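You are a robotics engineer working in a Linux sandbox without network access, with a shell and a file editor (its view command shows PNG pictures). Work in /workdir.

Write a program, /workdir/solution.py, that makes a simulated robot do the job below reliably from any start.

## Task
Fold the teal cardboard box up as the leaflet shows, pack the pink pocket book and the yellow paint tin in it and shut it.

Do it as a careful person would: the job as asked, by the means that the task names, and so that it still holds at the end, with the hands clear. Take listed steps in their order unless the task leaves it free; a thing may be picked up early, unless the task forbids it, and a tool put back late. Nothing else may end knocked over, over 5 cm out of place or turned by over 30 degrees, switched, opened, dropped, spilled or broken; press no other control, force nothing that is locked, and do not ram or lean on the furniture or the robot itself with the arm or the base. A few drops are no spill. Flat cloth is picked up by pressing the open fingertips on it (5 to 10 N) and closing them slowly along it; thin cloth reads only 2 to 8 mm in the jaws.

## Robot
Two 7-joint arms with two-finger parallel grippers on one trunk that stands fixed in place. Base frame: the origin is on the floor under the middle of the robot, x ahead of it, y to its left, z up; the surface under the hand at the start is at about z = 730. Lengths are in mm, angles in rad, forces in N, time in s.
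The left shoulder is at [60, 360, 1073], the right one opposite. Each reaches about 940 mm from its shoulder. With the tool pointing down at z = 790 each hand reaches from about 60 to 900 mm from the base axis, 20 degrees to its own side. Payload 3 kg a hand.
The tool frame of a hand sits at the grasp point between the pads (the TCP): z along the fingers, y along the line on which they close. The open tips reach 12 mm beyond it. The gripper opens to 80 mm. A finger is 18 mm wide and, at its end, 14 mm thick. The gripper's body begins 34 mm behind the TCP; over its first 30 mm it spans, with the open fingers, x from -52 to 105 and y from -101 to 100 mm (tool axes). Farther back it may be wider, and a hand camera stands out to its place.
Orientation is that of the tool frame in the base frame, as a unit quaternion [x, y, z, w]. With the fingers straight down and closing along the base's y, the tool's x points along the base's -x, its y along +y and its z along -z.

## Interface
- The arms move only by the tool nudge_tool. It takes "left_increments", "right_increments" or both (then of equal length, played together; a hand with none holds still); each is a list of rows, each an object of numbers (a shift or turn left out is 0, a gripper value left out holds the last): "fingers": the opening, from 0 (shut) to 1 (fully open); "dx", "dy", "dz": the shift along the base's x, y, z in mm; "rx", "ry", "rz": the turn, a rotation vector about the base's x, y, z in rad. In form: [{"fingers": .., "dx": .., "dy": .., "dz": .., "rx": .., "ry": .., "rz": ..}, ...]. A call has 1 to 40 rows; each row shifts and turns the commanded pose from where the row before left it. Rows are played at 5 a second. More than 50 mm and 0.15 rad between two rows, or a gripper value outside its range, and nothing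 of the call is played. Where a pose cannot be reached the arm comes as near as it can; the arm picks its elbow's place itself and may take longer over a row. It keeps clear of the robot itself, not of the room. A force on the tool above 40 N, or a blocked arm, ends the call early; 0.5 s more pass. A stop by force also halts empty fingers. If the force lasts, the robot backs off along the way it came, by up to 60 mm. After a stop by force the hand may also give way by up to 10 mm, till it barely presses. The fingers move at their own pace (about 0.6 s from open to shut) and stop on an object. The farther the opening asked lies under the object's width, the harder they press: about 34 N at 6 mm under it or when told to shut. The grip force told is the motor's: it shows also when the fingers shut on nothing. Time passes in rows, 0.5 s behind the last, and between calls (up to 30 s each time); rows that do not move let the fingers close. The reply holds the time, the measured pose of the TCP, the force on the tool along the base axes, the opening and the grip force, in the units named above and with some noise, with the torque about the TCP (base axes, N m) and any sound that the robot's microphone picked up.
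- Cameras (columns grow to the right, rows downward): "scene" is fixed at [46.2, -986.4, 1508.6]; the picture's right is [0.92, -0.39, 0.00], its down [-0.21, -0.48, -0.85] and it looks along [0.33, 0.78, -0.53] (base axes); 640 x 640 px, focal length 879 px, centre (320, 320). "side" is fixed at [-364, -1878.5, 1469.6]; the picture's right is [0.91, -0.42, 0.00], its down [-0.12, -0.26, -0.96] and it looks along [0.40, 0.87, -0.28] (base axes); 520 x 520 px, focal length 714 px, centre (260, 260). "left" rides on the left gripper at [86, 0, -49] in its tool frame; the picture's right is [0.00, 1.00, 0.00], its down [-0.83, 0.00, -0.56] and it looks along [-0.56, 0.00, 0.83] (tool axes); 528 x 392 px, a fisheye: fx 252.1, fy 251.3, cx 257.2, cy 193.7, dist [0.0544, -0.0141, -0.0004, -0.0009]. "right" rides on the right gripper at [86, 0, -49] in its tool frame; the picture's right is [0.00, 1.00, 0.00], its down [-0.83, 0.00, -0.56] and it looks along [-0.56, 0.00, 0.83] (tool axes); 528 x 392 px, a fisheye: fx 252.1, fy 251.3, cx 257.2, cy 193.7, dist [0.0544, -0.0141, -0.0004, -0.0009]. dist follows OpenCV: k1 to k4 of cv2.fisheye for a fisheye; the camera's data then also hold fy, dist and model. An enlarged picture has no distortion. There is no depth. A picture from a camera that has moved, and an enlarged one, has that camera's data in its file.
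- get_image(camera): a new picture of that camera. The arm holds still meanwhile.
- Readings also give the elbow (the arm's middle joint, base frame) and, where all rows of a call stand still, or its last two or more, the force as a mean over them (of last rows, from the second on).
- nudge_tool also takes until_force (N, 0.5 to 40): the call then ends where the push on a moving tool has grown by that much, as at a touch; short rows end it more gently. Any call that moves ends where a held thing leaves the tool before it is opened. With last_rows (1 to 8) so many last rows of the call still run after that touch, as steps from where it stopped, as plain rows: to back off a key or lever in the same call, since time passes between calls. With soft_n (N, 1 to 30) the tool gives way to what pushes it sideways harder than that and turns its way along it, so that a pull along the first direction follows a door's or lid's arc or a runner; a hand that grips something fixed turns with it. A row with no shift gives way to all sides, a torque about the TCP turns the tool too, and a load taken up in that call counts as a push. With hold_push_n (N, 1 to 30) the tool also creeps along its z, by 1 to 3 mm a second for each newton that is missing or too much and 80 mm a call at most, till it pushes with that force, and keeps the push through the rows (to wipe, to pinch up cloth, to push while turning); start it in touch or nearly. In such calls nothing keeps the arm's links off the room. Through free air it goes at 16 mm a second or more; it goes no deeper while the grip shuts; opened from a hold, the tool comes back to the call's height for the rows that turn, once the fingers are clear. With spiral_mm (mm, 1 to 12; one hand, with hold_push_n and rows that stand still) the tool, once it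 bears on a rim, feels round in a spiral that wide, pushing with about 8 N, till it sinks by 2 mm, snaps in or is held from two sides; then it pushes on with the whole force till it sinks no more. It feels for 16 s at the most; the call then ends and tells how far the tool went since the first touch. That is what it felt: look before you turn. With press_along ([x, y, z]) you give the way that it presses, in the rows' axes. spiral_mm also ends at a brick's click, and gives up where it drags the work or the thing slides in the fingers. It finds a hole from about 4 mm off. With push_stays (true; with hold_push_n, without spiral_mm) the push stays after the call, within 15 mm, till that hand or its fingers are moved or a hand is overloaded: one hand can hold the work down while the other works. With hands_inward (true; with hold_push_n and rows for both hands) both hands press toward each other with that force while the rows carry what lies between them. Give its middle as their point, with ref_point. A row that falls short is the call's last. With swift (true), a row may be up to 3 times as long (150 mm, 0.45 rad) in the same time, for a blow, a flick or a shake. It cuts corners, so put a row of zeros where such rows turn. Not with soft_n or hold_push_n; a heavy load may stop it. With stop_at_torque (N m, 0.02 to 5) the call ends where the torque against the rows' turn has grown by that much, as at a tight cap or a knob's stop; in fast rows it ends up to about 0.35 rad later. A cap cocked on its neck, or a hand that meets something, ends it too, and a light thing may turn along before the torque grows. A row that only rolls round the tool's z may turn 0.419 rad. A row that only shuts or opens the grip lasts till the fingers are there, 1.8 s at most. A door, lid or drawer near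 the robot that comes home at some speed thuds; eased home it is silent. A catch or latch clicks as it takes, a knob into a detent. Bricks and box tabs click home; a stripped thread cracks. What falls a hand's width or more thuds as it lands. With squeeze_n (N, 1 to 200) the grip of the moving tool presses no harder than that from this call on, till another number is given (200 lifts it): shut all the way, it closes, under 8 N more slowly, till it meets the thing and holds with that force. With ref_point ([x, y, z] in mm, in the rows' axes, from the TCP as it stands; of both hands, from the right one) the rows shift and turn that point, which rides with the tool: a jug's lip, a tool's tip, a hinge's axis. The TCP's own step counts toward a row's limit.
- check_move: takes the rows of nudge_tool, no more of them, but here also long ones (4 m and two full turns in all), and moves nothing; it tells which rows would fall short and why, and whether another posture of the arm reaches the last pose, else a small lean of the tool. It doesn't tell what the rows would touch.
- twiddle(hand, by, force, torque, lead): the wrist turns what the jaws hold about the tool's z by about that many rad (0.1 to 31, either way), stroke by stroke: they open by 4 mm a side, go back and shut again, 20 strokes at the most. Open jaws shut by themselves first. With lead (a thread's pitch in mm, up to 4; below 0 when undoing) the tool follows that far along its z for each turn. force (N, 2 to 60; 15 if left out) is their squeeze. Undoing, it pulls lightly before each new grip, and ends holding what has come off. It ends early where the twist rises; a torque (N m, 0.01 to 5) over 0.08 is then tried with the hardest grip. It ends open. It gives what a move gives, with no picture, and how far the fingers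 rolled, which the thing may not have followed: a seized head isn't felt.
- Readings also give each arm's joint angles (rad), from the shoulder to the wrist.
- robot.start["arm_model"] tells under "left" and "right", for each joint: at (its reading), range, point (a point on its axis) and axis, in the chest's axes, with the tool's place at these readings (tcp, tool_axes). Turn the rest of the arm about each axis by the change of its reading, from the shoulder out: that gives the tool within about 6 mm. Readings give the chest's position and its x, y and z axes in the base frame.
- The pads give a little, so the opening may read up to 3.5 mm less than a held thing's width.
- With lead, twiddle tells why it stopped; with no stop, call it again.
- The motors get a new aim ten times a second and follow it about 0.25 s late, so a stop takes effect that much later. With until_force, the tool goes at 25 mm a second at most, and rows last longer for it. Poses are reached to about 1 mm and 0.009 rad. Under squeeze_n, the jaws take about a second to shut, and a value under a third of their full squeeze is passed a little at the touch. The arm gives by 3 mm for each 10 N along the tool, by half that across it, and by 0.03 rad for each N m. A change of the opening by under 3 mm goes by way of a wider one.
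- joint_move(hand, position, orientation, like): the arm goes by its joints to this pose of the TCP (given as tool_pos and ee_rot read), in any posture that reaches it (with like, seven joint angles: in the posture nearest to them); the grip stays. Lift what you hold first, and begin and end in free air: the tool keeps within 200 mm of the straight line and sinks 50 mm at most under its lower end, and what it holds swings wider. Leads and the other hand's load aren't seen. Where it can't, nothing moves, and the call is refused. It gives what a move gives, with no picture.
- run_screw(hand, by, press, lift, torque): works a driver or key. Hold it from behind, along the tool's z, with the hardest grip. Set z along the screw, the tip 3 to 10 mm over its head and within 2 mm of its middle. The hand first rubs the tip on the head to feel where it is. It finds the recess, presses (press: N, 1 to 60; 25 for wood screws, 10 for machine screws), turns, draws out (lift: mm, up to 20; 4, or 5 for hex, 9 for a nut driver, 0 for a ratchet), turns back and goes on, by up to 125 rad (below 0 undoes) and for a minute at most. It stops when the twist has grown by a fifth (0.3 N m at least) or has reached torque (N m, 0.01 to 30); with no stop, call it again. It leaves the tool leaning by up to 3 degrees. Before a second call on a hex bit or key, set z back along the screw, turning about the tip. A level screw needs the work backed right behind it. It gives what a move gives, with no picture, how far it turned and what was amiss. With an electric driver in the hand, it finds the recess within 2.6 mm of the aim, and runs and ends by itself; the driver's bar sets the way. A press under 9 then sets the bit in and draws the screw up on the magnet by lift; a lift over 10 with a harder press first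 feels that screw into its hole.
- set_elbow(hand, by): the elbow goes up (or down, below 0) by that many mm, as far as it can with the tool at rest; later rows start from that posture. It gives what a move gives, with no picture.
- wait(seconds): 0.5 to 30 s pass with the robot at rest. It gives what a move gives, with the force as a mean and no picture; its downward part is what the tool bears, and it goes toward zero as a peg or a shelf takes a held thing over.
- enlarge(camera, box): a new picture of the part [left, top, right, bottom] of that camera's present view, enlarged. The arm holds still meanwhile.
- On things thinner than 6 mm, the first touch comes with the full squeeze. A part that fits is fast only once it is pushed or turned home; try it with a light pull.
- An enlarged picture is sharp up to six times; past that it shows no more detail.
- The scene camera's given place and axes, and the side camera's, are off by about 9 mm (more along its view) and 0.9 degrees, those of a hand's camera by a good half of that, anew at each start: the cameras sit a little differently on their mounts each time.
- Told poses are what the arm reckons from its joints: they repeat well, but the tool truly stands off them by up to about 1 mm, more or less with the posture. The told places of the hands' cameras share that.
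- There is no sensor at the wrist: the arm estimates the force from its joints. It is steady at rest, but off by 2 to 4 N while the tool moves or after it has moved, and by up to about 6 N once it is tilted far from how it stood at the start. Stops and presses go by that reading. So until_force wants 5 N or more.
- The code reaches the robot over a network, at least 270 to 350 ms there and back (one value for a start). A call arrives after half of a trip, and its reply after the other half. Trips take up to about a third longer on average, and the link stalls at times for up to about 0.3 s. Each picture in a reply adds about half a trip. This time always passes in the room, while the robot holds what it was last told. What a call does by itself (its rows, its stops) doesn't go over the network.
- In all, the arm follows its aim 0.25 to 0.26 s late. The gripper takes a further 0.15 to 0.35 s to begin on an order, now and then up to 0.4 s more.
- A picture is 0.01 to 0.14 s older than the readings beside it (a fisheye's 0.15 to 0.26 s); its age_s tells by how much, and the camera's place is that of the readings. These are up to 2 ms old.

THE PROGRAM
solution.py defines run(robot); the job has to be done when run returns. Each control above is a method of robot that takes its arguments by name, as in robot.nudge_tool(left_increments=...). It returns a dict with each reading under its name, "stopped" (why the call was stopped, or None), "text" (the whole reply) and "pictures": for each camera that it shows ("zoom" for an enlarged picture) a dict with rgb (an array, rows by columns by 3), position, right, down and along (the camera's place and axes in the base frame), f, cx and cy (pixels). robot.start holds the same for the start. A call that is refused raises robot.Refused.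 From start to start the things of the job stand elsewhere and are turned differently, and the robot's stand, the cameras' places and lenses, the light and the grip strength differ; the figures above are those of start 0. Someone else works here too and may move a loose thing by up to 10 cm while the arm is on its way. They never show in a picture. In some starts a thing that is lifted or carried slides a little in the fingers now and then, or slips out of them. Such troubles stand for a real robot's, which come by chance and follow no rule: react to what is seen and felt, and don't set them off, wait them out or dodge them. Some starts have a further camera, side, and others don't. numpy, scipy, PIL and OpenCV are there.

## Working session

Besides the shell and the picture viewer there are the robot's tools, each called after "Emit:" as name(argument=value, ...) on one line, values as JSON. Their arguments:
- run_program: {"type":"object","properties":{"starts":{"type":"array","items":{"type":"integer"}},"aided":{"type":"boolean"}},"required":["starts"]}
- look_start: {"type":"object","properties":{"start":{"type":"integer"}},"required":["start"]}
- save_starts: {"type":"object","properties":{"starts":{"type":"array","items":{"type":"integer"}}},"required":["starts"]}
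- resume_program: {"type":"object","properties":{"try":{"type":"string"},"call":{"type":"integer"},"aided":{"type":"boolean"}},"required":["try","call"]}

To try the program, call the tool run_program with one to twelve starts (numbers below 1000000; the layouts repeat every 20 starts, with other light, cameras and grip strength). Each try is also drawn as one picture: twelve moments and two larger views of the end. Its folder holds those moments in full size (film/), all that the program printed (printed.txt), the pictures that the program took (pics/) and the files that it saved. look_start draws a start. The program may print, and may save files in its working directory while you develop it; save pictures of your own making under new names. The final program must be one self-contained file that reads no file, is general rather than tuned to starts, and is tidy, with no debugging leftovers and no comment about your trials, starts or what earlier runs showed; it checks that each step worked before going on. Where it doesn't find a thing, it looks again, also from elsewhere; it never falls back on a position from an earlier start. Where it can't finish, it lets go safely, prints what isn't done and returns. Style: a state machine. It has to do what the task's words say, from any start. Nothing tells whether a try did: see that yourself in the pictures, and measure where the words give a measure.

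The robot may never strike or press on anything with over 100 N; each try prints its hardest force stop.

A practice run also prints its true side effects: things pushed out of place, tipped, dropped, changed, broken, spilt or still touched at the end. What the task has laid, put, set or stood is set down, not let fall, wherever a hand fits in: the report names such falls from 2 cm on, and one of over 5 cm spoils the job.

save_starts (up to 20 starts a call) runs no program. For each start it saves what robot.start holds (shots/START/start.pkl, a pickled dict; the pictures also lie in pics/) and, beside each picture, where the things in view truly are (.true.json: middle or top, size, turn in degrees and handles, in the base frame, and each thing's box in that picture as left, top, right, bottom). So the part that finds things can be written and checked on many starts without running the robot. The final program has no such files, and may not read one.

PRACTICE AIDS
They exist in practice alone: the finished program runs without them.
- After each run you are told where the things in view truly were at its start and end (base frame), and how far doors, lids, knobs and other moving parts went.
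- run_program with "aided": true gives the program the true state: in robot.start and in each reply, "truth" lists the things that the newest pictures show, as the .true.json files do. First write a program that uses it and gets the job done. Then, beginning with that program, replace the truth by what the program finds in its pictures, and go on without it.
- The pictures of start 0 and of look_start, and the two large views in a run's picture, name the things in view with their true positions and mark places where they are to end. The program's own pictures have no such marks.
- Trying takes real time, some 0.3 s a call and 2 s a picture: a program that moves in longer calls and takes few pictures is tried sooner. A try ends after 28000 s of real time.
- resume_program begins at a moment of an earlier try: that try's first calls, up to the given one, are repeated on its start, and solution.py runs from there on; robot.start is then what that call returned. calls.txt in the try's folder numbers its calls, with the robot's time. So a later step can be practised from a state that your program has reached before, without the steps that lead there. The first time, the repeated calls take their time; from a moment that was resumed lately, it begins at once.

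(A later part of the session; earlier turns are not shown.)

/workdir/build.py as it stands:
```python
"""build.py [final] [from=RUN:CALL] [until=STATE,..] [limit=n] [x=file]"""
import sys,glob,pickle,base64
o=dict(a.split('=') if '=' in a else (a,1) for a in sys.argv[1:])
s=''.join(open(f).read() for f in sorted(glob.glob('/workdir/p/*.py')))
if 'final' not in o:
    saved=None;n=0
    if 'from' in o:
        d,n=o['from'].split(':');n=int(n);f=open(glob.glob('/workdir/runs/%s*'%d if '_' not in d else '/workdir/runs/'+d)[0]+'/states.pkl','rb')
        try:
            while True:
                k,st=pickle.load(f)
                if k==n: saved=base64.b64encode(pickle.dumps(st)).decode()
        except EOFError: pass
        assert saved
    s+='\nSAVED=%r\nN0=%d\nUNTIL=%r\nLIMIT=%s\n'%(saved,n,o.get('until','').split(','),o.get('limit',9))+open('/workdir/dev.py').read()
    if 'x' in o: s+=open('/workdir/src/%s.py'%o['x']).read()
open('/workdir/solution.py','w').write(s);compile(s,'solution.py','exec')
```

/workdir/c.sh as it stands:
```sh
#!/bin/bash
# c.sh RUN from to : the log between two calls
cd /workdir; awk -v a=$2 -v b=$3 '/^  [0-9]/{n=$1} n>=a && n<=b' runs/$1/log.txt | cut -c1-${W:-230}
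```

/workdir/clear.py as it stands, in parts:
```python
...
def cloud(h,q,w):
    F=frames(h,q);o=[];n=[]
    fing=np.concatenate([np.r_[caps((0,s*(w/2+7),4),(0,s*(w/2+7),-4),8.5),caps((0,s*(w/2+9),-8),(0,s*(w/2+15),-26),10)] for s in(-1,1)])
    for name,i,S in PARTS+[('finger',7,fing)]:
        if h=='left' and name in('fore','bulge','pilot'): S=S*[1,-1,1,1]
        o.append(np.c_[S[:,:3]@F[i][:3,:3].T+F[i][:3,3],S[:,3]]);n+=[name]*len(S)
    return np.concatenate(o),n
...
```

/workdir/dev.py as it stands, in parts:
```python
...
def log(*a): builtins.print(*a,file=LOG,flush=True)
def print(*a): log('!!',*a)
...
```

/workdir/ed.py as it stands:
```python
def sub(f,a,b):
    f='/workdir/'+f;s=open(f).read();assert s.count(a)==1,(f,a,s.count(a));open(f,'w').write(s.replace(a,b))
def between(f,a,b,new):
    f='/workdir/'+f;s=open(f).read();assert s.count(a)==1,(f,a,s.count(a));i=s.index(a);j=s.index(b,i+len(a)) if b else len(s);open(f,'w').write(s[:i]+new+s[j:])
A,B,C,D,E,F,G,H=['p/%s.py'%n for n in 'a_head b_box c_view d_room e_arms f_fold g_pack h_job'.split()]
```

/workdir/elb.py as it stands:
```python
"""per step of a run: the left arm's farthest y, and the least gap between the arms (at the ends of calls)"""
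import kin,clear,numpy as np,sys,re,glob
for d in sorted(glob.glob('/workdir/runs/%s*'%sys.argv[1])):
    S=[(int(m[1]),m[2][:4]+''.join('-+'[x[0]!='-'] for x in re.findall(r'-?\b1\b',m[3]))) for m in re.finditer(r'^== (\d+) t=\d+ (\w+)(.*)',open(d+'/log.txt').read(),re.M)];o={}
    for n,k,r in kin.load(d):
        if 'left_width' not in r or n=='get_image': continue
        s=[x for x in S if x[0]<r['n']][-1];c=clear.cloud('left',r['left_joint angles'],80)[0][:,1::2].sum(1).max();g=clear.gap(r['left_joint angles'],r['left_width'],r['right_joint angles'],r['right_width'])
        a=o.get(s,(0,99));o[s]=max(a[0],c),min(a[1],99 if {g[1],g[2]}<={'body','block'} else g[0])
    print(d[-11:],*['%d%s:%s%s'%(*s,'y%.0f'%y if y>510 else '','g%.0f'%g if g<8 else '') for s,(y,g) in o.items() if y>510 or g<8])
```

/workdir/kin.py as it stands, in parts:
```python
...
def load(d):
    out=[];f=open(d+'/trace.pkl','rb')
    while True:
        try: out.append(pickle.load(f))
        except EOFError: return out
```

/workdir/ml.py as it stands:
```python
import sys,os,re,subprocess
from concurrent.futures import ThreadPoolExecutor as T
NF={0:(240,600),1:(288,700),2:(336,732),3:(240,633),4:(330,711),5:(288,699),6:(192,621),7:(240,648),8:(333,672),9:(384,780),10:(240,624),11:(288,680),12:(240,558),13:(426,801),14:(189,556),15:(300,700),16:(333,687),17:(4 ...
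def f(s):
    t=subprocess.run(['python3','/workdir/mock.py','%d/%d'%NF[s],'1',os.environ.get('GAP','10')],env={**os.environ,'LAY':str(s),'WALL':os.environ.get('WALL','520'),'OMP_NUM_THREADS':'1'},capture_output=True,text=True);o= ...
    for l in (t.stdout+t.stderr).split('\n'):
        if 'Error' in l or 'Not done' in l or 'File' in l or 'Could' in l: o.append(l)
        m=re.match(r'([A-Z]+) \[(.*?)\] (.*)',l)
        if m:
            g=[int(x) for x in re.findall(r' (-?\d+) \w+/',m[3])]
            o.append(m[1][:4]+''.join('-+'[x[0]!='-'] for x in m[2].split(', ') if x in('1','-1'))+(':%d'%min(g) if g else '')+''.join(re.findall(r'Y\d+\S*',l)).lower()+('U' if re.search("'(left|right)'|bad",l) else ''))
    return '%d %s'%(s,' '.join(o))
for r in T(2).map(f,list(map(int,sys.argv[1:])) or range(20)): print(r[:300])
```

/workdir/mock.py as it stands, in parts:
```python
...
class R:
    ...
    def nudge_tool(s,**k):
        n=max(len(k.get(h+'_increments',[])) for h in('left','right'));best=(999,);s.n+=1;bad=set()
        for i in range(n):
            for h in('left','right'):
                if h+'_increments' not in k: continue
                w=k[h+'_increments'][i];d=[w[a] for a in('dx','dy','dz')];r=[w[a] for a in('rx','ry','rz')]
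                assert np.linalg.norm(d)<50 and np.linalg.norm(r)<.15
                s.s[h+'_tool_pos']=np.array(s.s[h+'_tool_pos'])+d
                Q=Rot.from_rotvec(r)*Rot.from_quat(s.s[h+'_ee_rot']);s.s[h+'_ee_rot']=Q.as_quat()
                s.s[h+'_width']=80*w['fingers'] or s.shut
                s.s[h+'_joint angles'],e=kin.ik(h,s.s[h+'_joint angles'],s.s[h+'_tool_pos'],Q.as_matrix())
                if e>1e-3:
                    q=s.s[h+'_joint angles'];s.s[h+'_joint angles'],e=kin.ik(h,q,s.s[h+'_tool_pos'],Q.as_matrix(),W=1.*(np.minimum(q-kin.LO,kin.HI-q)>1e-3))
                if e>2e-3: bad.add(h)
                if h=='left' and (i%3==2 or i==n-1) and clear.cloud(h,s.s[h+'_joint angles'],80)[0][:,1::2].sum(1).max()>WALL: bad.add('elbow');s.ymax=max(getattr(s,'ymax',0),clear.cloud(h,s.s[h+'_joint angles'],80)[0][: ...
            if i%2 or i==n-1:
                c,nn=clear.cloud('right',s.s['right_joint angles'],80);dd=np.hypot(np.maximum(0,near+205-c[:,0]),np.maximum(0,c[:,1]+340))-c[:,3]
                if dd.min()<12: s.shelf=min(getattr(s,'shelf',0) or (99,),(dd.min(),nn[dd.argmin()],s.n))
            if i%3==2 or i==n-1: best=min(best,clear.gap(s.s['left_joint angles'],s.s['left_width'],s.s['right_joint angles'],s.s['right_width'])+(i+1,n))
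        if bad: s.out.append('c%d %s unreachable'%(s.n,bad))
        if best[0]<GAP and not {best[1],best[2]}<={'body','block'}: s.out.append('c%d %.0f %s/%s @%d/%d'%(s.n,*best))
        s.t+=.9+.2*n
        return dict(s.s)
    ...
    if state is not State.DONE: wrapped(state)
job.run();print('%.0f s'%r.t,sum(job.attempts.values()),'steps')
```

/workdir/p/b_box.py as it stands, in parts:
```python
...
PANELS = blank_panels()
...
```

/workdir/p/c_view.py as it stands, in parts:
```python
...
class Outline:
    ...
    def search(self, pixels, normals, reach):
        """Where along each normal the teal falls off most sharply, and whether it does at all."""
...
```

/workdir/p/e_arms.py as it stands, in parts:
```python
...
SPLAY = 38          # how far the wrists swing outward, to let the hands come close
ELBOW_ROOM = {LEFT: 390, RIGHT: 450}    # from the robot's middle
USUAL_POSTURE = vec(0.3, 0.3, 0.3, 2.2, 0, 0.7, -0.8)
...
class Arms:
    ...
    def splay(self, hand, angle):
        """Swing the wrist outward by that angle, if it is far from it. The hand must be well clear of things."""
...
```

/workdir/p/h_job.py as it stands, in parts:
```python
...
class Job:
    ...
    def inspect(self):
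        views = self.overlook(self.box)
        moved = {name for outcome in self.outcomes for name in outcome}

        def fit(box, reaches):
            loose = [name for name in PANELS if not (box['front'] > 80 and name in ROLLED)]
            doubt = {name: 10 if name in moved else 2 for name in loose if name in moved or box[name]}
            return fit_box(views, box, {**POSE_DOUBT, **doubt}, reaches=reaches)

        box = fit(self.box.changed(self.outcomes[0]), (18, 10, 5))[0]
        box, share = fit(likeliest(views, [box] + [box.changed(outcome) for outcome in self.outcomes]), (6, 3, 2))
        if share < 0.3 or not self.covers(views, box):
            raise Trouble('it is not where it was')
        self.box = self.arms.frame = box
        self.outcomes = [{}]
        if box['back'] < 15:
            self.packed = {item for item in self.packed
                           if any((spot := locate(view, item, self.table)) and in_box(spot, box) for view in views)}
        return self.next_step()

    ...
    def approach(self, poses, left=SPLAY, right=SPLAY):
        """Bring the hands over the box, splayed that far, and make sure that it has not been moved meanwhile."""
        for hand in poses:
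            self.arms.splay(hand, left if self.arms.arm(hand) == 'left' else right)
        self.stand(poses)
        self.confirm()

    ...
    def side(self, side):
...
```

```bash
cd /workdir && python3 elb.py 073 && python3 build.py limit=3
```

```text
073_start12 172ROLL:g7 210ROLL:g8
073_start14 0SURV:y514 166EAR--:g-3 174INSP:g-3 177SURV:g2 179INSP:g2 181SURV:g-0
073_start15 135ROLL:g6 186ROLL:g7
073_start18 0SURV:y525 156ROLL:g6 195ROLL:g7
/073_start3 135ROLL:g6
/073_start7 125ROLL:g6 267CARR:y518
```

Emit:
run_program(starts=[6,14,1,4], aided=true)

```text
start 6: the program ran to its end; ended at 804 s after 311 calls; force stops 0; side effects: none; picture: runs/077_start6/film.png
truly, at the start (base frame, mm): teal cardboard box middle [429.0, -12.0, 731.0], turned 5.0 degrees; pink pocket book middle [390.0, 406.0, 740.0], turned 140.0 degrees; teal cardboard box inside top [429.0, -11.0, 733.0], turned 5.0 degrees; yellow paint tin middle [521.0, 395.0, 739.0], turned -83.0 degrees; teal cardboard box lid flap middle [404.0, 274.0, 731.0], turned to 0.0 degrees (shut 90.0, open 0.0); box leaflet middle [724.0, 101.0, 863.0], turned -90.0 degrees; teal cardboard box right side middle [534.0, -3.0, 731.0], turned to -0.0 degrees (shut 90.0, open 0.0); teal cardboard box right back ear middle [525.0, 97.0, 731.0], turned to 0.0 degrees (shut 90.0, open 0.0); teal cardboard box right lid wing middle [506.0, 195.0, 731.0], turned to 0.0 degrees (shut 90.0, open 0.0); teal cardboard box right front ear middle [543.0, -105.0, 731.0], turned to -0.0 degrees (shut 90.0, open 0.0); teal cardboard box back wall middle [420.0, 88.0, 731.0], turned to -0.0 degrees (shut 90.0, open 0.0); teal cardboard box lid middle [412.0, 183.0, 731.0], turned to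 0.0 degrees (shut 90.0, open 0.0); teal cardboard box front wall middle [438.0, -113.0, 731.0], turned to -0.0 degrees (shut 90.0, open 0.0); teal cardboard box wall top middle [440.0, -140.0, 731.0], turned to -0.0 degrees (shut 90.0, open 0.0); teal cardboard box inner wall middle [443.0, -167.0, 731.0], turned to 0.0 degrees (shut 90.0, open 0.0); teal cardboard box left side middle [324.0, -22.0, 731.0], turned to -0.0 degrees (shut 90.0, open 0.0)
truly, at the end (base frame, mm): teal cardboard box middle [357.0, -57.0, 731.0], turned 0.0 degrees; pink pocket book middle [358.0, -84.0, 743.0], turned -179.0 degrees; teal cardboard box inside top [357.0, -55.0, 733.0], turned 0.0 degrees; yellow paint tin middle [358.0, -11.0, 742.0], turned -179.0 degrees; teal cardboard box right front ear middle [410.0, -130.0, 756.0], turned to 89.6 degrees (shut 90.0, open 0.0); teal cardboard box wall top middle [358.0, -130.0, 780.0], turned to 86.7 degrees (shut 90.0, open 0.0); teal cardboard box right lid wing middle [433.0, -52.0, 760.0], turned to 93.6 degrees (shut 90.0, open 0.0); teal cardboard box right side middle [439.0, -56.0, 756.0], turned to 89.5 degrees (shut 90.0, open 0.0); teal cardboard box lid flap middle [358.0, -122.0, 758.0], turned to 86.4 degrees (shut 90.0, open 0.0); teal cardboard box front wall middle [358.0, -134.0, 756.0], turned to 89.4 degrees (shut 90.0, open 0.0); teal cardboard box inner wall middle [358.0, -126.0, 756.0], turned to 92.4 degrees (shut 90.0, open 0.0); teal cardboard box lid middle [357.0, -50.0, 779.0], turned to 93.3 degrees (shut 90.0, open 0.0); teal cardboard box right back ear middle [412.0, 17.0, 756.0], turned to 89.4 degrees (shut 90.0, open 0.0); teal cardboard box back wall middle [357.0, 21.0, 756.0], turned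 to 87.4 degrees (shut 90.0, open 0.0); teal cardboard box left front ear middle [306.0, -130.0, 756.0], turned to 89.6 degrees (shut 90.0, open 0.0); box leaflet middle [724.0, 101.0, 863.0], turned -90.0 degrees
truly, parts that move: teal cardboard box lid flap turns from 90 (shut) to 0 (open) degrees: 0 at the start, 0 to 141.8 on the way, 86.4 at the end; teal cardboard box right side turns from 90 (shut) to 0 (open) degrees: -0 at the start, -0 to 145 on the way, 89.5 at the end; teal cardboard box right back ear turns from 90 (shut) to 0 (open) degrees: 0 at the start, -20.1 to 90.1 on the way, 89.4 at the end; teal cardboard box right lid wing turns from 90 (shut) to 0 (open) degrees: 0 at the start, 0 to 158.8 on the way, 93.6 at the end; teal cardboard box right front ear turns from 90 (shut) to 0 (open) degrees: -0 at the start, -19.8 to 90.6 on the way, 89.6 at the end; teal cardboard box back wall turns from 90 (shut) to 0 (open) degrees: -0 at the start, -0.2 to 90.6 on the way, 87.4 at the end; teal cardboard box lid turns from 90 (shut) to 0 (open) degrees: 0 at the start, -1 to 93.3 on the way, 93.3 at the end; teal cardboard box front wall turns from 90 (shut) to 0 (open) degrees: -0 at the start, -0 to 90.6 on the way, 89.4 at the end

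start 14: the program ran to its end; ended at 408 s after 174 calls; force stops 0; side effects: none; picture: runs/077_start14/film.png
truly, at the start (base frame, mm): teal cardboard box middle [379.0, -26.0, 731.0], turned 4.0 degrees; pink pocket book middle [283.0, 337.0, 740.0], turned 177.0 degrees; teal cardboard box inside top [379.0, -24.0, 733.0], turned 4.0 degrees; yellow paint tin middle [506.0, 461.0, 739.0], turned 80.0 degrees; box leaflet middle [657.0, 141.0, 863.0], turned -76.0 degrees; teal cardboard box right side middle [485.0, -19.0, 731.0], turned to -0.0 degrees (shut 90.0, open 0.0); teal cardboard box right back ear middle [478.0, 81.0, 731.0], turned to 0.0 degrees (shut 90.0, open 0.0); teal cardboard box right front ear middle [491.0, -121.0, 731.0], turned to -0.0 degrees (shut 90.0, open 0.0); teal cardboard box right lid wing middle [462.0, 179.0, 731.0], turned to 0.0 degrees (shut 90.0, open 0.0); teal cardboard box back wall middle [373.0, 75.0, 731.0], turned to -0.0 degrees (shut 90.0, open 0.0); teal cardboard box lid flap middle [361.0, 261.0, 731.0], turned to 0.0 degrees (shut 90.0, open 0.0); teal cardboard box front wall middle [386.0, -126.0, 731.0], turned to -0.0 degrees (shut 90.0, open 0.0); teal cardboard box wall top middle [387.0, -153.0, 731.0], turned to -0.0 degrees (shut 90.0, open 0.0); teal cardboard box lid middle [367.0, 170.0, 731.0], turned to 0.0 degrees (shut 90.0, open 0.0); teal cardboard box inner wall middle [389.0, -180.0, 731.0], turned to 0.0 degrees (shut 90.0, open 0.0); teal cardboard box left side middle [274.0, -32.0, 731.0], turned to -0.0 degrees (shut 90.0, open 0.0)
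truly, at the end (base frame, mm): teal cardboard box middle [335.0, -29.0, 732.0], turned 3.0 degrees; pink pocket book middle [388.0, 393.0, 740.0], turned 177.0 degrees; teal cardboard box inside top [335.0, -27.0, 733.0], turned 3.0 degrees; yellow paint tin middle [506.0, 461.0, 739.0], turned 80.0 degrees; teal cardboard box right front ear middle [393.0, -100.0, 757.0], turned to 86.8 degrees (shut 90.0, open 0.0); box leaflet middle [657.0, 141.0, 863.0], turned -76.0 degrees; teal cardboard box right lid wing middle [419.0, 176.0, 732.0], turned to 0.2 degrees (shut 90.0, open 0.0); teal cardboard box right back ear middle [387.0, 50.0, 757.0], turned to 84.1 degrees (shut 90.0, open 0.0); teal cardboard box right side middle [418.0, -24.0, 756.0], turned to 86.8 degrees (shut 90.0, open 0.0); teal cardboard box wall top middle [342.0, -157.0, 732.0], turned to -0.0 degrees (shut 90.0, open 0.0); teal cardboard box inner wall middle [344.0, -183.0, 732.0], turned to -0.0 degrees (shut 90.0, open 0.0); teal cardboard box front wall middle [341.0, -129.0, 732.0], turned to 0.1 degrees (shut 90.0, open 0.0); teal cardboard box lid middle [324.0, 167.0, 731.0], turned to 0.0 degrees (shut 90.0, open 0.0); teal cardboard box back wall middle [329.0, 72.0, 732.0], turned to -0.0 degrees (shut 90.0, open 0.0); teal cardboard box lid flap middle [319.0, 258.0, 732.0], turned to 0.0 degrees (shut 90.0, open 0.0); teal cardboard box left back ear middle [275.0, 44.0, 757.0], turned to 85.1 degrees (shut 90.0, open 0.0)
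truly, parts that move: teal cardboard box right side turns from 90 (shut) to 0 (open) degrees: -0 at the start, -0 to 145.4 on the way, 86.8 at the end; teal cardboard box right back ear turns from 90 (shut) to 0 (open) degrees: 0 at the start, -21.1 to 84.1 on the way, 84.1 at the end; teal cardboard box right front ear turns from 90 (shut) to 0 (open) degrees: -0 at the start, -20.8 to 86.9 on the way, 86.8 at the end; teal cardboard box right lid wing turns from 90 (shut) to 0 (open) degrees: 0 at the start, 0 to 0.2 on the way, 0.2 at the end; teal cardboard box back wall turns from 90 (shut) to 0 (open) degrees: -0 at the start, -0.1 to 0.1 on the way, -0 at the end; teal cardboard box lid flap turns from 90 (shut) to 0 (open) degrees: 0 at the start, 0 to 0.1 on the way, 0 at the end; teal cardboard box front wall turns from 90 (shut) to 0 (open) degrees: -0 at the start, -0 to 0.2 on the way, 0.1 at the end; teal cardboard box wall top turns from 90 (shut) to 0 (open) degrees: -0 at the start, -0 to -0 on the way, -0 at the end

start 1: the program ran to its end; ended at 778 s after 318 calls; force stops 0; side effects: none; picture: runs/077_start1/film.png
truly, at the start (base frame, mm): teal cardboard box middle [443.0, -55.0, 731.0], turned 10.0 degrees; pink pocket book middle [558.0, 314.0, 740.0], turned -97.0 degrees; teal cardboard box inside top [443.0, -53.0, 733.0], turned 10.0 degrees; yellow paint tin middle [429.0, 437.0, 739.0], turned -118.0 degrees; teal cardboard box right side middle [547.0, -36.0, 731.0], turned to -0.0 degrees (shut 90.0, open 0.0); teal cardboard box front wall middle [461.0, -154.0, 731.0], turned to -0.0 degrees (shut 90.0, open 0.0); teal cardboard box right front ear middle [565.0, -137.0, 731.0], turned to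 -0.0 degrees (shut 90.0, open 0.0); teal cardboard box wall top middle [466.0, -181.0, 731.0], turned to -0.0 degrees (shut 90.0, open 0.0); teal cardboard box back wall middle [425.0, 45.0, 731.0], turned to -0.0 degrees (shut 90.0, open 0.0); teal cardboard box inner wall middle [470.0, -207.0, 731.0], turned to 0.0 degrees (shut 90.0, open 0.0); teal cardboard box right back ear middle [529.0, 63.0, 731.0], turned to 0.0 degrees (shut 90.0, open 0.0); teal cardboard box left side middle [339.0, -73.0, 731.0], turned to -0.0 degrees (shut 90.0, open 0.0); teal cardboard box left front ear middle [357.0, -174.0, 731.0], turned to -0.0 degrees (shut 90.0, open 0.0); teal cardboard box left back ear middle [322.0, 26.0, 731.0], turned to 0.0 degrees (shut 90.0, open 0.0); teal cardboard box lid middle [409.0, 139.0, 731.0], turned to 0.0 degrees (shut 90.0, open 0.0); teal cardboard box right lid wing middle [502.0, 158.0, 731.0], turned to 0.0 degrees (shut 90.0, open 0.0)
truly, at the end (base frame, mm): teal cardboard box middle [460.0, -52.0, 731.0], turned 0.0 degrees; pink pocket book middle [460.0, -80.0, 743.0], turned 180.0 degrees; teal cardboard box inside top [460.0, -50.0, 733.0], turned 0.0 degrees; yellow paint tin middle [462.0, -6.0, 742.0], turned -180.0 degrees; teal cardboard box wall top middle [460.0, -125.0, 780.0], turned to 87.6 degrees (shut 90.0, open 0.0); teal cardboard box front wall middle [460.0, -129.0, 756.0], turned to 89.4 degrees (shut 90.0, open 0.0); teal cardboard box inner wall middle [460.0, -122.0, 756.0], turned to 91.5 degrees (shut 90.0, open 0.0); teal cardboard box lid flap middle [460.0, -117.0, 756.0], turned to 85.7 degrees (shut 90.0, open 0.0); teal cardboard box lid middle [460.0, -45.0, 777.0], turned to 94.0 degrees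 (shut 90.0, open 0.0); teal cardboard box left front ear middle [408.0, -125.0, 756.0], turned to 89.6 degrees (shut 90.0, open 0.0); teal cardboard box right lid wing middle [536.0, -48.0, 759.0], turned to 93.0 degrees (shut 90.0, open 0.0); teal cardboard box right side middle [542.0, -52.0, 756.0], turned to 89.5 degrees (shut 90.0, open 0.0); teal cardboard box back wall middle [461.0, 26.0, 756.0], turned to 87.6 degrees (shut 90.0, open 0.0); teal cardboard box right back ear middle [515.0, 21.0, 756.0], turned to 89.4 degrees (shut 90.0, open 0.0); teal cardboard box left lid wing middle [384.0, -47.0, 759.0], turned to 91.5 degrees (shut 90.0, open 0.0); teal cardboard box left side middle [379.0, -52.0, 756.0], turned to 89.5 degrees (shut 90.0, open 0.0)
truly, parts that move: teal cardboard box right side turns from 90 (shut) to 0 (open) degrees: -0 at the start, -0 to 143.6 on the way, 89.5 at the end; teal cardboard box front wall turns from 90 (shut) to 0 (open) degrees: -0 at the start, -0 to 90.5 on the way, 89.4 at the end; teal cardboard box right front ear turns from 90 (shut) to 0 (open) degrees: -0 at the start, -16.3 to 90.5 on the way, 89.6 at the end; teal cardboard box wall top turns from 90 (shut) to 0 (open) degrees: -0 at the start, -0 to 98.1 on the way, 87.6 at the end; teal cardboard box back wall turns from 90 (shut) to 0 (open) degrees: -0 at the start, -0.2 to 90.5 on the way, 87.6 at the end; teal cardboard box inner wall turns from 90 (shut) to 0 (open) degrees: 0 at the start, -0.8 to 102.4 on the way, 91.5 at the end; teal cardboard box right back ear turns from 90 (shut) to 0 (open) degrees: 0 at the start, -16.7 to 90 on the way, 89.4 at the end; teal cardboard box left side turns from 90 (shut) to 0 (open) degrees: -0 at the start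, -0 to 142.8 on the way, 89.5 at the end

start 4: the program ran to its end; ended at 856 s after 342 calls; force stops 0; side effects: none; picture: runs/077_start4/film.png
truly, at the start (base frame, mm): teal cardboard box middle [544.0, -13.0, 731.0], turned 39.0 degrees; pink pocket book middle [524.0, 367.0, 740.0], turned -94.0 degrees; teal cardboard box inside top [543.0, -12.0, 733.0], turned 39.0 degrees; yellow paint tin middle [712.0, 424.0, 739.0], turned 138.0 degrees; teal cardboard box left side middle [462.0, -81.0, 731.0], turned to 0.0 degrees (shut 90.0, open 0.0); teal cardboard box left back ear middle [399.0, -3.0, 731.0], turned to 0.0 degrees (shut 90.0, open 0.0); teal cardboard box back wall middle [480.0, 64.0, 731.0], turned to -0.0 degrees (shut 90.0, open 0.0); teal cardboard box left front ear middle [527.0, -160.0, 731.0], turned to -0.0 degrees (shut 90.0, open 0.0); teal cardboard box front wall middle [608.0, -91.0, 731.0], turned to -0.0 degrees (shut 90.0, open 0.0); teal cardboard box wall top middle [625.0, -112.0, 731.0], turned to -0.0 degrees (shut 90.0, open 0.0); teal cardboard box right side middle [625.0, 54.0, 731.0], turned to -0.0 degrees (shut 90.0, open 0.0); teal cardboard box left lid wing middle [343.0, 80.0, 731.0], turned to 0.0 degrees (shut 90.0, open 0.0); teal cardboard box inner wall middle [642.0, -133.0, 731.0], turned to 0.0 degrees (shut 90.0, open 0.0); teal cardboard box right back ear middle [561.0, 131.0, 731.0], turned to 0.0 degrees (shut 90.0, open 0.0); teal cardboard box lid middle [419.0, 138.0, 731.0], turned to -0.0 degrees (shut 90.0, open 0.0); teal cardboard box right front ear middle [690.0, -25.0, 731.0], turned to -0.0 degrees (shut 90.0, open 0.0)
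truly, at the end (base frame, mm): teal cardboard box middle [487.0, -54.0, 731.0], turned 0.0 degrees; pink pocket book middle [489.0, -81.0, 743.0], turned 180.0 degrees; teal cardboard box inside top [487.0, -52.0, 733.0], turned 0.0 degrees; yellow paint tin middle [488.0, -8.0, 742.0], turned 180.0 degrees; teal cardboard box wall top middle [487.0, -127.0, 780.0], turned to 87.0 degrees (shut 90.0, open 0.0); teal cardboard box front wall middle [487.0, -130.0, 756.0], turned to 89.4 degrees (shut 90.0, open 0.0); teal cardboard box lid flap middle [487.0, -119.0, 757.0], turned to 85.9 degrees (shut 90.0, open 0.0); teal cardboard box inner wall middle [487.0, -123.0, 756.0], turned to 92.1 degrees (shut 90.0, open 0.0); teal cardboard box right front ear middle [539.0, -127.0, 756.0], turned to 89.6 degrees (shut 90.0, open 0.0); teal cardboard box lid middle [487.0, -46.0, 778.0], turned to 93.7 degrees (shut 90.0, open 0.0); teal cardboard box left front ear middle [434.0, -127.0, 756.0], turned to 89.6 degrees (shut 90.0, open 0.0); teal cardboard box right lid wing middle [563.0, -50.0, 760.0], turned to 93.3 degrees (shut 90.0, open 0.0); teal cardboard box left lid wing middle [411.0, -48.0, 760.0], turned to 91.9 degrees (shut 90.0, open 0.0); teal cardboard box back wall middle [488.0, 24.0, 756.0], turned to 87.4 degrees (shut 90.0, open 0.0); teal cardboard box right side middle [569.0, -54.0, 756.0], turned to 89.5 degrees (shut 90.0, open 0.0); teal cardboard box left side middle [406.0, -53.0, 756.0], turned to 89.5 degrees (shut 90.0, open 0.0)
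truly, parts that move: teal cardboard box left side turns from 90 (shut) to 0 (open) degrees: 0 at the start, 0 to 143.3 on the way, 89.5 at the end; teal cardboard box left back ear turns from 90 (shut) to 0 (open) degrees: 0 at the start, -15 to 90.1 on the way, 89.4 at the end; teal cardboard box back wall turns from 90 (shut) to 0 (open) degrees: -0 at the start, -0.3 to 90.5 on the way, 87.4 at the end; teal cardboard box left front ear turns from 90 (shut) to 0 (open) degrees: -0 at the start, -14.7 to 90.7 on the way, 89.6 at the end; teal cardboard box front wall turns from 90 (shut) to 0 (open) degrees: -0 at the start, -0 to 90.5 on the way, 89.4 at the end; teal cardboard box wall top turns from 90 (shut) to 0 (open) degrees: -0 at the start, -0 to 98.2 on the way, 87 at the end; teal cardboard box right side turns from 90 (shut) to 0 (open) degrees: -0 at the start, -0 to 143.9 on the way, 89.5 at the end; teal cardboard box left lid wing turns from 90 (shut) to 0 (open) degrees: 0 at the start, 0 to 158.6 on the way, 91.9 at the end
```

```bash
cd /workdir && ./s.sh 077; python3 elb.py 077
```

```text
#### 077_start1 318 777.5: 0SURVEY>x443,y-54,ya10 12FINDbook(177,342,73) 16SLIDEbook 20FINDbook(204,370,73) 27PLACE->x457,y-46,ya4 38SIDE->sN42 54SIDE+>sF79 69PLACE0 80SIDE->sN84 95SIDE+>sF84 108EAR+->85 119EAR++>eFb96(+10.8) 129EAR-+>86,eFb97(+10.9) 141EAR-->87,eFb97(+11.0) 151ROLL{left}{cc}>fr90,eFb97(+11.7) 176LATCH>eFb97(+11.8) 186PLACE-154>eFb89(+4.1),x460,y-152 197WING->94,x455 214WING+>93 229FLAP>fl78 245PLACE054>x459,y-48(+2.5) 257FINDbook(121,394,82) 261CARRYbook{touch} 271FINDbook(-2,-30,-0) 274FINDtin(-28,484,63) 276SLIDEtin 278FINDtin(-53,409,60) 280CARRYtin{touch} 289FINDtin(-0,43,-0) 295SHUT>ba82(-5.4),li94,fl78(-8.2),eFb85(-4.2),y-55(-2.9) !!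 The box is folded, packed and shut.
#### 077_start14 174 407.3: 0SURVEY>x379,y-25 12FINDbook(-75,367,-7) 16SLIDEbook 21FINDbook(35,416,-7) 28PLACE->x344 39SIDE->sN54(+8.1) 55PLACE+>sN54(+8.5) 65SIDE+>sN54(+8.4),sF78 81SIDE->sN82(-4.5),eNf0(+8.3),eNb0(+8.5) 94SIDE->eNf0(+19.0),eNb0(+19.2) 108SIDE+>eNf0(+18.9),eNb0(+19.2),sF86,eFf0(+8.1),eFb0(+8.3) 122EAR+->eNf0(+18.9),eNb0(+19.2),87,eFb0(+8.3) 133EAR++>eNf0(+18.9),eNb0(+19.2),86 143EAR-+>eNf0(+18.9),87 155EAR-- !! stray 950 !! Could not fold an ear in: the box has moved>eNf0(+18.9) 162EAR-- !! stray 1050 !! Could not fold an ear in: the box has moved>eNf0(+18.9) 168EAR-- !! stray 975 !! Could not fold an ear in: the box has moved>eNf0(+18.9) 174EAR-- halted
#### 077_start4 342 855.3: 0SURVEY>x545,y-13,ya40 12FINDbook(226,304,46) 16SLIDEbook 20FINDbook(246,328,46) 27PLACE->x527,y-42,ya17 39PLACE->x513,ya10 50PLACE->x502 59PLACE->x496 69SIDE->sN48 85SIDE+>sF78 100SIDE->sN85 113SIDE+>sF85 126EAR+->85 137EAR++>eFb98(+12.3) 147EAR-+>88,eFb98(+12.6) 159EAR-->85,eFb98(+12.7) 169PLACE0>eFb98(+12.6) 179ROLL{left}{left}{cc}>fr90,eFb98(+13.4) 205LATCH>eFb98(+13.5) 215PLACE-154>eFb94(+9.9),y-153 226WING->94,x485 243WING+>94 258FLAP>fl77 274PLACE054>x487,y-50 285FINDbook(36,447,86) 289CARRYbook{touch} 299FINDbook(1,-31,0) 302FINDtin(224,472,-42) 304CARRYtin{touch} 313FINDtin(-1,42,0) 319SHUT>ba81(-6.8),li95,fl78(-8.4),x491(+3.2),y-57(-3.8) !! The box is folded, packed and shut.
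#### 077_start6 311 804.0: 0SURVEY>x429,y-12,ya5 12PLACE->x374,y-24 23PLACE->x363 32SIDE->sN38 48SIDE+>sF78 63SIDE->sN86 76SIDE+>sF86 90EAR+->85 101EAR++>86 111EAR-+>86 123EAR-->86 134ROLL{cc}>fr90 160LATCH 170PLACE-154>x363,y-140 181WING->98 198WING+{204 the right forearm leant on something, up to 33 N}{205 the right forearm leant on something, up to 34 N}>wN98(+4.1),93 214FLAP>fl63(-15.3),wN98(+4.2) 230FLAP>fl85,wN98(+4.2) 242PLACE054>y-52 254FINDbook(34,457,-40) 258CARRYbook{touch} 268FINDbook(-2,-31,0) 271FINDtin(166,444,-83) 273CARRYtin{touch} 282FINDtin(-1,43,-0) 288SHUT>ba84,li92,wN98(+6.0),y-62(-5.4) !! The box is folded, packed and shut.
/077_start1
077_start14 0SURV:y514
/077_start4 304CARR:y512
/077_start6
```

```bash
cd /workdir && cat clear.py elb.py | cut -c1-250; W=200 ./c.sh 077_start6 199 209; python3 -c "
from PIL import Image
a=Image.open('runs/077_start6/pics/000_scene.png');import os
b=Image.open('runs/077_start6/pics/000_side.png') if os.path.exists('runs/077_start6/pics/000_side.png') else Image.open('start0/pics/000_side.png')
o=Image.new('RGB',(1160,640));o.paste(a,(0,0));o.paste(b,(640,0));o.save('tmp/a.png')"
```

```text
from kin import *
from scipy.spatial.distance import cdist
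def caps(a,b,r,d=12):
    a,b=np.array(a,float),np.array(b,float);n=int(np.linalg.norm(b-a)/d)+2
    return np.c_[np.linspace(a,b,n),np.full(n,r)]
def boxs(lo,hi,r=8):
    ax=[np.linspace(l+r,h-r,max(1,int((h-l-2*r)/9)+2)) for l,h in zip(lo,hi)]
    P=np.stack(np.meshgrid(*ax),-1).reshape(-1,3)
    k=np.zeros(len(P),bool)
    for i in range(3): k|=(P[:,i]==ax[i][0])|(P[:,i]==ax[i][-1])
    return np.c_[P[k],np.full(k.sum(),r)]
PARTS=[('elbow',3,caps((0,0,-60),(0,0,60),60)),('fore',4,np.r_[caps((0,0,-330),(0,0,-190),55),caps((0,40,-170),(0,85,-60),40)]),('bulge',4,caps((0,55,0),(0,85,0),49)),
 ('l6',5,caps((0,0,0),(80,0,0),49)),('wrist',6,caps((0,0,-45),(0,0,75),46)),('pilot',6,caps((0,0,78),(0,60,78),28)),
 ('body',7,np.r_[boxs((-20,-101,-60),(20,101,-34)),boxs((-27,-101,-100),(27,101,-52),14)]),('block',7,boxs((-52,-15,-82),(-25,15,-44))),
 ('cam',7,np.r_[caps((25,0,-85),(85,0,-72),9),caps((91,-4,-67),(91,4,-67),17)])]
def cloud(h,q,w):
    F=frames(h,q);o=[];n=[]
    fing=np.concatenate([np.r_[caps((0,s*(w/2+7),4),(0,s*(w/2+7),-4),8.5),caps((0,s*(w/2+9),-8),(0,s*(w/2+15),-26),10)] for s in(-1,1)])
    for name,i,S in PARTS+[('finger',7,fing)]:
        if h=='left' and name in('fore','bulge','pilot'): S=S*[1,-1,1,1]
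        o.append(np.c_[S[:,:3]@F[i][:3,:3].T+F[i][:3,3],S[:,3]]);n+=[name]*len(S)
    return np.concatenate(o),n
def gap(ql,wl,qr,wr):
    a,na=cloud('left',ql,wl);b,nb=cloud('right',qr,wr)
    D=cdist(a[:,:3],b[:,:3])-a[:,3:]-b[:,3];i,j=np.unravel_index(D.argmin(),D.shape)
    return D[i,j],na[i],nb[j]
if __name__=='__main__':
    import sys
    for d in sys.argv[1:]:
        try: tr=load(d)
        except Exception: continue
        o=[(*gap(r['left_joint angles'],r['left_width'],r['right_joint angles'],r['right_width']),i+1,'other arm' in r['text'],bool(r['stopped'])) for i,(n,k,r) in enumerate(tr) if 'left_width' in r]
        if o: print(d,'min %.0f %s %s call %d'%min(o)[:4],['%.0f %s %s c%d %s'%(*x[:4],'guard' if x[4] else 'stop') for x in o if x[4] or x[5]][:4])
"""per step of a run: the left arm's farthest y, and the least gap between the arms (at the ends of calls)"""
import kin,clear,numpy as np,sys,re,glob
for d in sorted(glob.glob('/workdir/runs/%s*'%sys.argv[1])):
    S=[(int(m[1]),m[2][:4]+''.join('-+'[x[0]!='-'] for x in re.findall(r'-?\b1\b',m[3]))) for m in re.finditer(r'^== (\d+) t=\d+ (\w+)(.*)',open(d+'/log.txt').read(),re.M)];o={}
    for n,k,r in kin.load(d):
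        if 'left_width' not in r or n=='get_image': continue
        s=[x for x in S if x[0]<r['n']][-1];c=clear.cloud('left',r['left_joint angles'],80)[0][:,1::2].sum(1).max();g=clear.gap(r['left_joint angles'],r['left_width'],r['right_joint angles'],r['right_width'])
        a=o.get(s,(0,99));o[s]=max(a[0],c),min(a[1],99 if {g[1],g[2]}<={'body','block'} else g[0])
    print(d[-11:],*['%d%s:%s%s'%(*s,'y%.0f'%y if y>510 else '','g%.0f'%g if g<8 else '') for s,(y,g) in o.items() if y>510 or g<8])
  199 JM left [-0.6 0.2 1. 2.5 -0.2 0.6 -1. ] dq 0.02 t491 |
  200 f[136 189 77] e[-0.7 0.5 -0.1] F[1 0 1] w6 b[-10 250 84] e[-0.4 0.5 -0. ] F[0 2 -1] w40 |
    fit 3 share 0.77 moved 1.3 (0.1s)
  203 b[-10 250 17] e[1.4 -2.4 11.9] F[-3 -1 32] w40 |
  204 f[136 189 16] e[-1. 0.9 3. ] F[0 -1 4] w6 b[-10 250 17] e[1.4 -2.3 12. ] F[-2 -5 30] w40 | ## the right forearm leant on something, up to 33 N
  205 f[130 188 16] e[3.1 -0.4 1.7] F[9 0 1] w4 b[-10 250 17] e[1.4 -2.3 11.9] F[-3 -4 31] w40 | ## the right forearm leant on something, up to 34 N
  206 f[118 187 44] e[3.7 -0.6 1.9] F[9 -3 3] w4 b[-10 250 17] e[1. -2. 11.9] F[-4 -3 32] w40 | x=357 wF=47
  207 f[134 189 30] e[-0.9 0.8 -0.2] F[0 0 3] w6 b[-10 250 17] e[1. -2. 11.9] F[-3 -3 32] w40 | wF=21
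  208 f[64 188 30] e[0.6 0.2 1.6] F[1 -2 5] w6 b[-10 250 17] e[1. -1.9 11.9] F[-3 -2 32] w40 | wF=158
  209 b[-10 250 17] e[1.1 -1.8 11.9] F[-3 -1 32] w40 |
```

View /workdir/tmp/a.png

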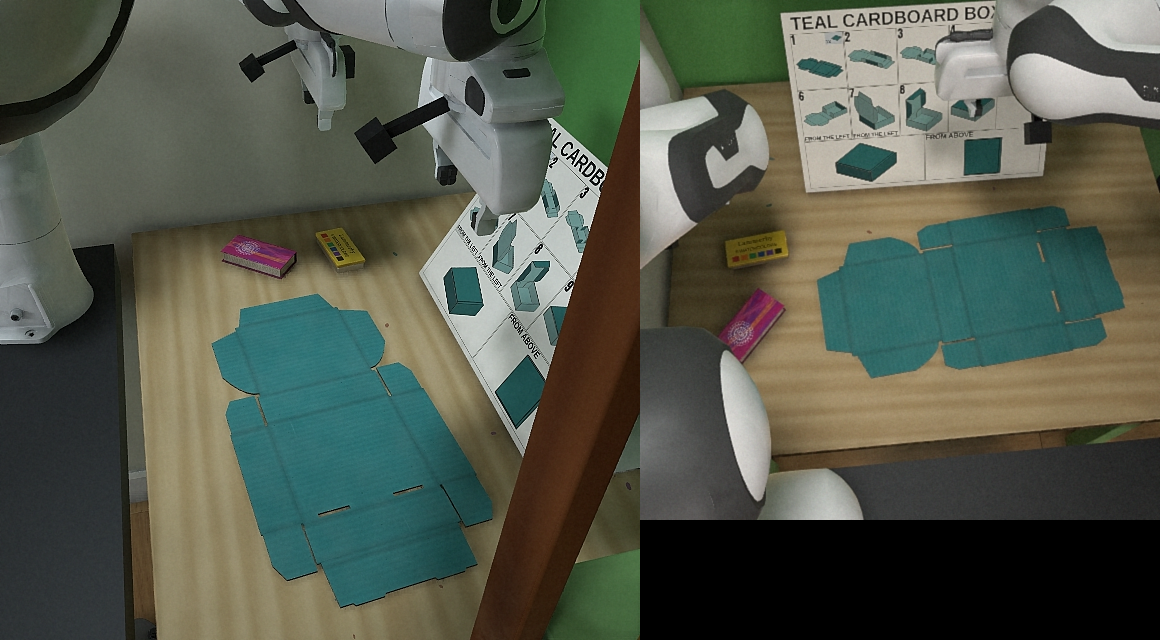

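```bash
cd /workdir && cat > tmp/t9.py <<'EOF'
import sys;sys.path.insert(0,'/workdir')
import kin,clear,numpy as np,glob,re
np.set_printoptions(precision=0,suppress=True)
for d in sorted(glob.glob('/workdir/runs/07[0137]*')):
    m=re.search(r'table \[ *([\d.]+) +\S+ +(\S+)',open(d+'/log.txt').read());near=float(m[1]);o=[]
    for n,k,r in kin.load(d):
        if 'left_width' not in r or n=='get_image': continue
        c,nn=clear.cloud('right',r['right_joint angles'],80);dx=near+205-c[:,0];dy=c[:,1]+340;dd=np.hypot(np.maximum(0,dx),np.maximum(0,dy))-c[:,3]+np.minimum(0,np.maximum(dx,dy));i=dd.argmin()
        if dd[i]<2 or 'leant' in r['text']: o.append('%d%s %.0f %s%s'%(r['n'],'!'*('leant' in r['text']),dd[i],nn[i][0],c[i,:3].astype(int).tolist()))
    print(d[-11:],near,m[2],'; '.join(o))
EOF
python3 tmp/t9.py; python3 -c "
from PIL import Image;import glob
fs=[f for s in (0,2,5,9,13,16,17,18) for f in glob.glob('shots/%d/pics/*side.png'%s)][:4];print(fs)
o=Image.new('RGB',(400*len(fs),400))
for i,f in enumerate(fs): o.paste(Image.open(f).resize((400,400)),(400*i,0))
o.save('tmp/a.png')"
```

```text
/070_start0 240.0 537.] 
070_start16 336.0 546.] 
071_start13 429.0 -315. 
071_start14 189.0 -309. 15 -7 c[383, -345, 1216]; 16 -7 c[383, -345, 1216]; 18 -7 c[383, -345, 1216]; 20 -7 c[383, -345, 1216]; 21 -8 c[384, -344, 1216]; 22 -8 c[384, -344, 1216]; 23 -8 c[384, -344, 1217]; 24 -8 c[384, -345, 1216]; 30 -7 c[384, -344, 1217]; 31 -7 c[384, -345, 1217]; 33 -7 c[384, -344, 1217]; 35 -7 c[384, -344, 1217]; 36 -7 c[384, -345, 1217]; 37 -7 c[384, -345, 1217]; 38 -7 c[384, -344, 1217]; 39 -7 c[384, -345, 1217]; 44 -6 c[383, -345, 1215]; 45 -7 c[383, -344, 1216]; 47 -6 c[383, -344, 1216]; 49 -6 c[383, -344, 1216]; 50 -7 c[383, -345, 1216]; 51 -7 c[383, -345, 1216]; 52 -7 c[383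, -345, 1216]; 58 -7 c[383, -344, 1216]; 59 -7 c[383, -343, 1217]; 61 -7 c[383, -344, 1216]; 63 -7 c[383, -344, 1216]; 64 -7 c[384, -345, 1217]; 65 -8 c[384, -345, 1216]; 66 -8 c[384, -344, 1216]; 72 -7 c[383, -346, 1216]; 73 -7 c[383, -346, 1216]; 75 -7 c[383, -346, 1216]; 77 -7 c[383, -346, 1216]; 78 -7 c[384, -345, 1216]; 79 -6 c[382, -343, 1217]; 80 -6 c[382, -342, 1217]; 81 -6 c[382, -343, 1217]; 86 -7 c[383, -344, 1217]; 87 -8 c[384, -343, 1217]
071_start19 336.0 -312. 
/071_start2 336.0 -312. 
073_start12 240.0 -312. 
073_start14 189.0 -309. 
073_start15 336.0 -309. 
073_start18 240.0 -312. 
/073_start3 240.0 -309. 
/073_start7 240.0 -315. 290 1 f[392, -321, 1168]; 291 1 f[392, -321, 1168]; 292 1 f[392, -321, 1168]; 293 1 f[392, -321, 1168]; 294 1 f[392, -321, 1168]
/077_start1 288.0 -309. 
077_start14 189.0 -309. 
/077_start4 336.0 -309. 
/077_start6 189.0 -309. 158 -7 f[355, -311, 1253]; 204! -12 e[351, -317, 1225]; 205! -8 e[348, -314, 1230]; 206 0 e[336, -321, 1252]; 207 -9 e[346, -321, 1235]; 291 -2 f[343, -321, 1205]; 294 -20 f[360, -331, 1218]; 295 -20 f[360, -331, 1218]; 296 -20 f[360, -331, 1218]; 297 -20 f[360, -331, 1218]; 298 -20 f[360, -331, 1218]; 299 -13 f[352, -348, 1163]
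['shots/0/pics/000_side.png', 'shots/2/pics/000_side.png', 'shots/5/pics/000_side.png', 'shots/9/pics/000_side.png']
```

View /workdir/tmp/a.png

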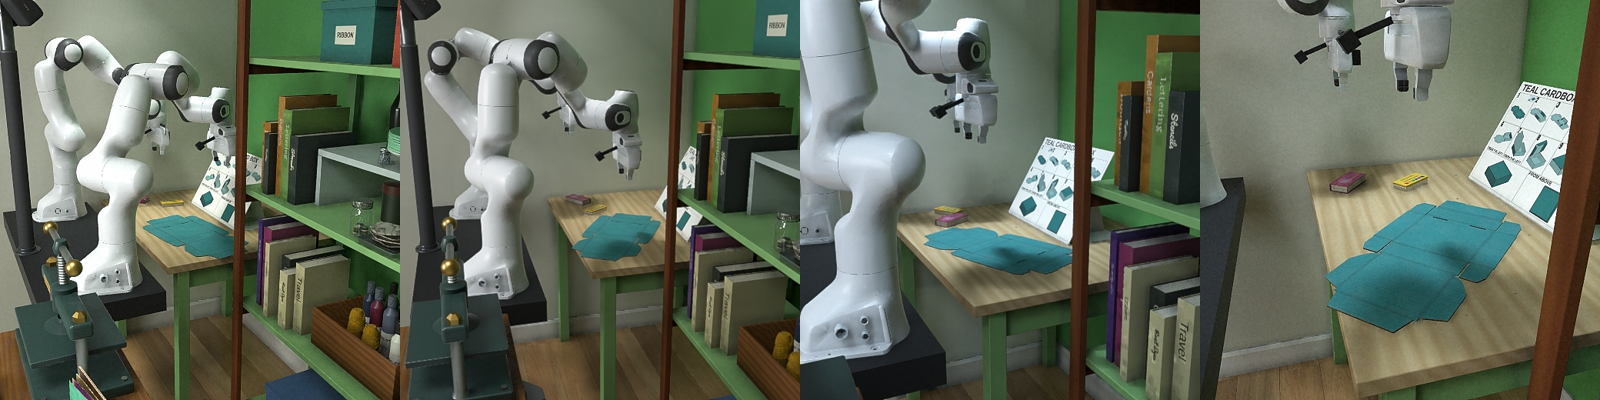

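```bash
cd /workdir && cat > tmp/e4.py <<'EOF'
from ed import *
sub(H,"""        for hand in poses:
            self.arms.splay(hand,""","""        right = min(right, np.interp(self.table.near, *SPLAY_BY_SHELF))
        for hand in poses:
            self.arms.splay(hand,""")
sub(E,"ELBOW_ROOM =","SPLAY_BY_SHELF = (190, 290), (28, 42)   # the table's near edge, and the right arm's most\nELBOW_ROOM =")
sub(H,"""            doubt = {name: 10 if name in moved else 2 for name in loose if name in moved or box[name]}
""","""            doubt = {name: 10 if name in moved else 2 for name in loose if name in moved or box[name]}
""")
sub(H,"""        moved = {name for outcome in self.outcomes for name in outcome}
""","""        moved = {name for outcome in self.outcomes for name in outcome}
        moved |= {name for name, panel in PANELS.items() if name[0] == 'ear' and panel.parent in moved}
""")
EOF
PYTHONPATH=. python3 tmp/e4.py
sed -i "s/^job.run();print/if os.environ.get('SS'): SPLAY_BY_SHELF=(0,1),(float(os.environ['SS']),)*2\nif os.environ.get('FLIP'): job.box=job.box.changed({'yaw':job.box['yaw']+180})\njob.run();print/" mock.py
sed -i "s/np.maximum(0,c\[:,1\]+340))-c\[:,3\]$/np.maximum(0,c[:,1]+340))-c[:,3]+14*(np.array(nn)=='fore')/; s/if dd.min()<12:/if dd.min()<8:/" mock.py
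for s in 22 28 33; do echo SS $s; SS=$s python3 ml.py 6 14; SS=$s FLIP=1 python3 ml.py 6 14; done; echo; python3 ml.py 0 3 7 10 12 18
```

```text
SS 22
6 EAR++:-8 EAR-+:-47 IEAR:2U EAR--:-23 ROLLy0[3,l6,c7] IROLy0[4,fore,c2] SHUT:-47
14 EAR++:-14 EAR-+:-48 IEAR:-22 EAR--:-28 PLAC-:6 IPLAU WING-:-8 SHUT:-5
6 SIDE-:-38 ISID:-16 SIDE+:-19 ISID:-9 SIDE-:-10 SIDE+:1 EAR+-:0 EAR-+:1 EAR--:-59 IEAR:-18 IROLy545 PLAC-:6y0[8,cam,c1] WING+:-49 IWIN:-2 SHUT:-41y0[-1,cam,c5]
14 SIDE-:-33 ISID:-11 SIDE+:-10 ISID:-7 SIDE-:-10 SIDE+:-5 EAR+-:3 EAR-+:-11 EAR--:-57 IEAR:-29 ROLLy522 IROLy583 PLAC-:6 WING+:-55 IWIN:-7 SHUT:6
SS 28
6 ISID:-20y0[7,elbow,c2]U EAR-+:-16 EAR--:-6 ROLLy0[3,l6,c7] IROLy0[4,fore,c2] SHUT:-37
14 SIDE-:-9y0[-1,elbow,c4] ISIDy0[6,elbow,c3]U EAR-+:-25 EAR--:-18 PLAC-:6 IPLAU SHUT:0
6 IROLy545 PLAC-:6y0[8,cam,c1] SHUT:-44y0[-1,cam,c5]
14 EAR-+:4 EAR--:3 ROLLy522 IROLy583 PLAC-:8y0[5,elbow,c4] IPLAy0[-4,elbow,c1]U WING+y0[-3,elbow,c2] IWINy0[6,elbow,c1] SHUT:6
SS 33
6 EAR--:-1 ROLLy0[3,l6,c7] IROLy0[4,fore,c2] SHUT:-4
14 EAR--:-14 PLAC-:6 IPLAU
6 SIDE+y0[-4,elbow,c3] IROLy545 PLAC-y0[8,cam,c1] WING-y0[-14,elbow,c3] SHUT:6y0[-1,cam,c5]
14 SIDE+y0[0,elbow,c3] EAR--:4 ROLLy522 IROLy583 WING-:-3 IWINy0[4,elbow,c2]U IFLAy0[4,fore,c2] SHUT:6

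0 
3 SHUTy0[-1,cam,c5]
7 
10 CARRy521
12 EAR--:-10 PLAC-:8
18 SLIDy521
```

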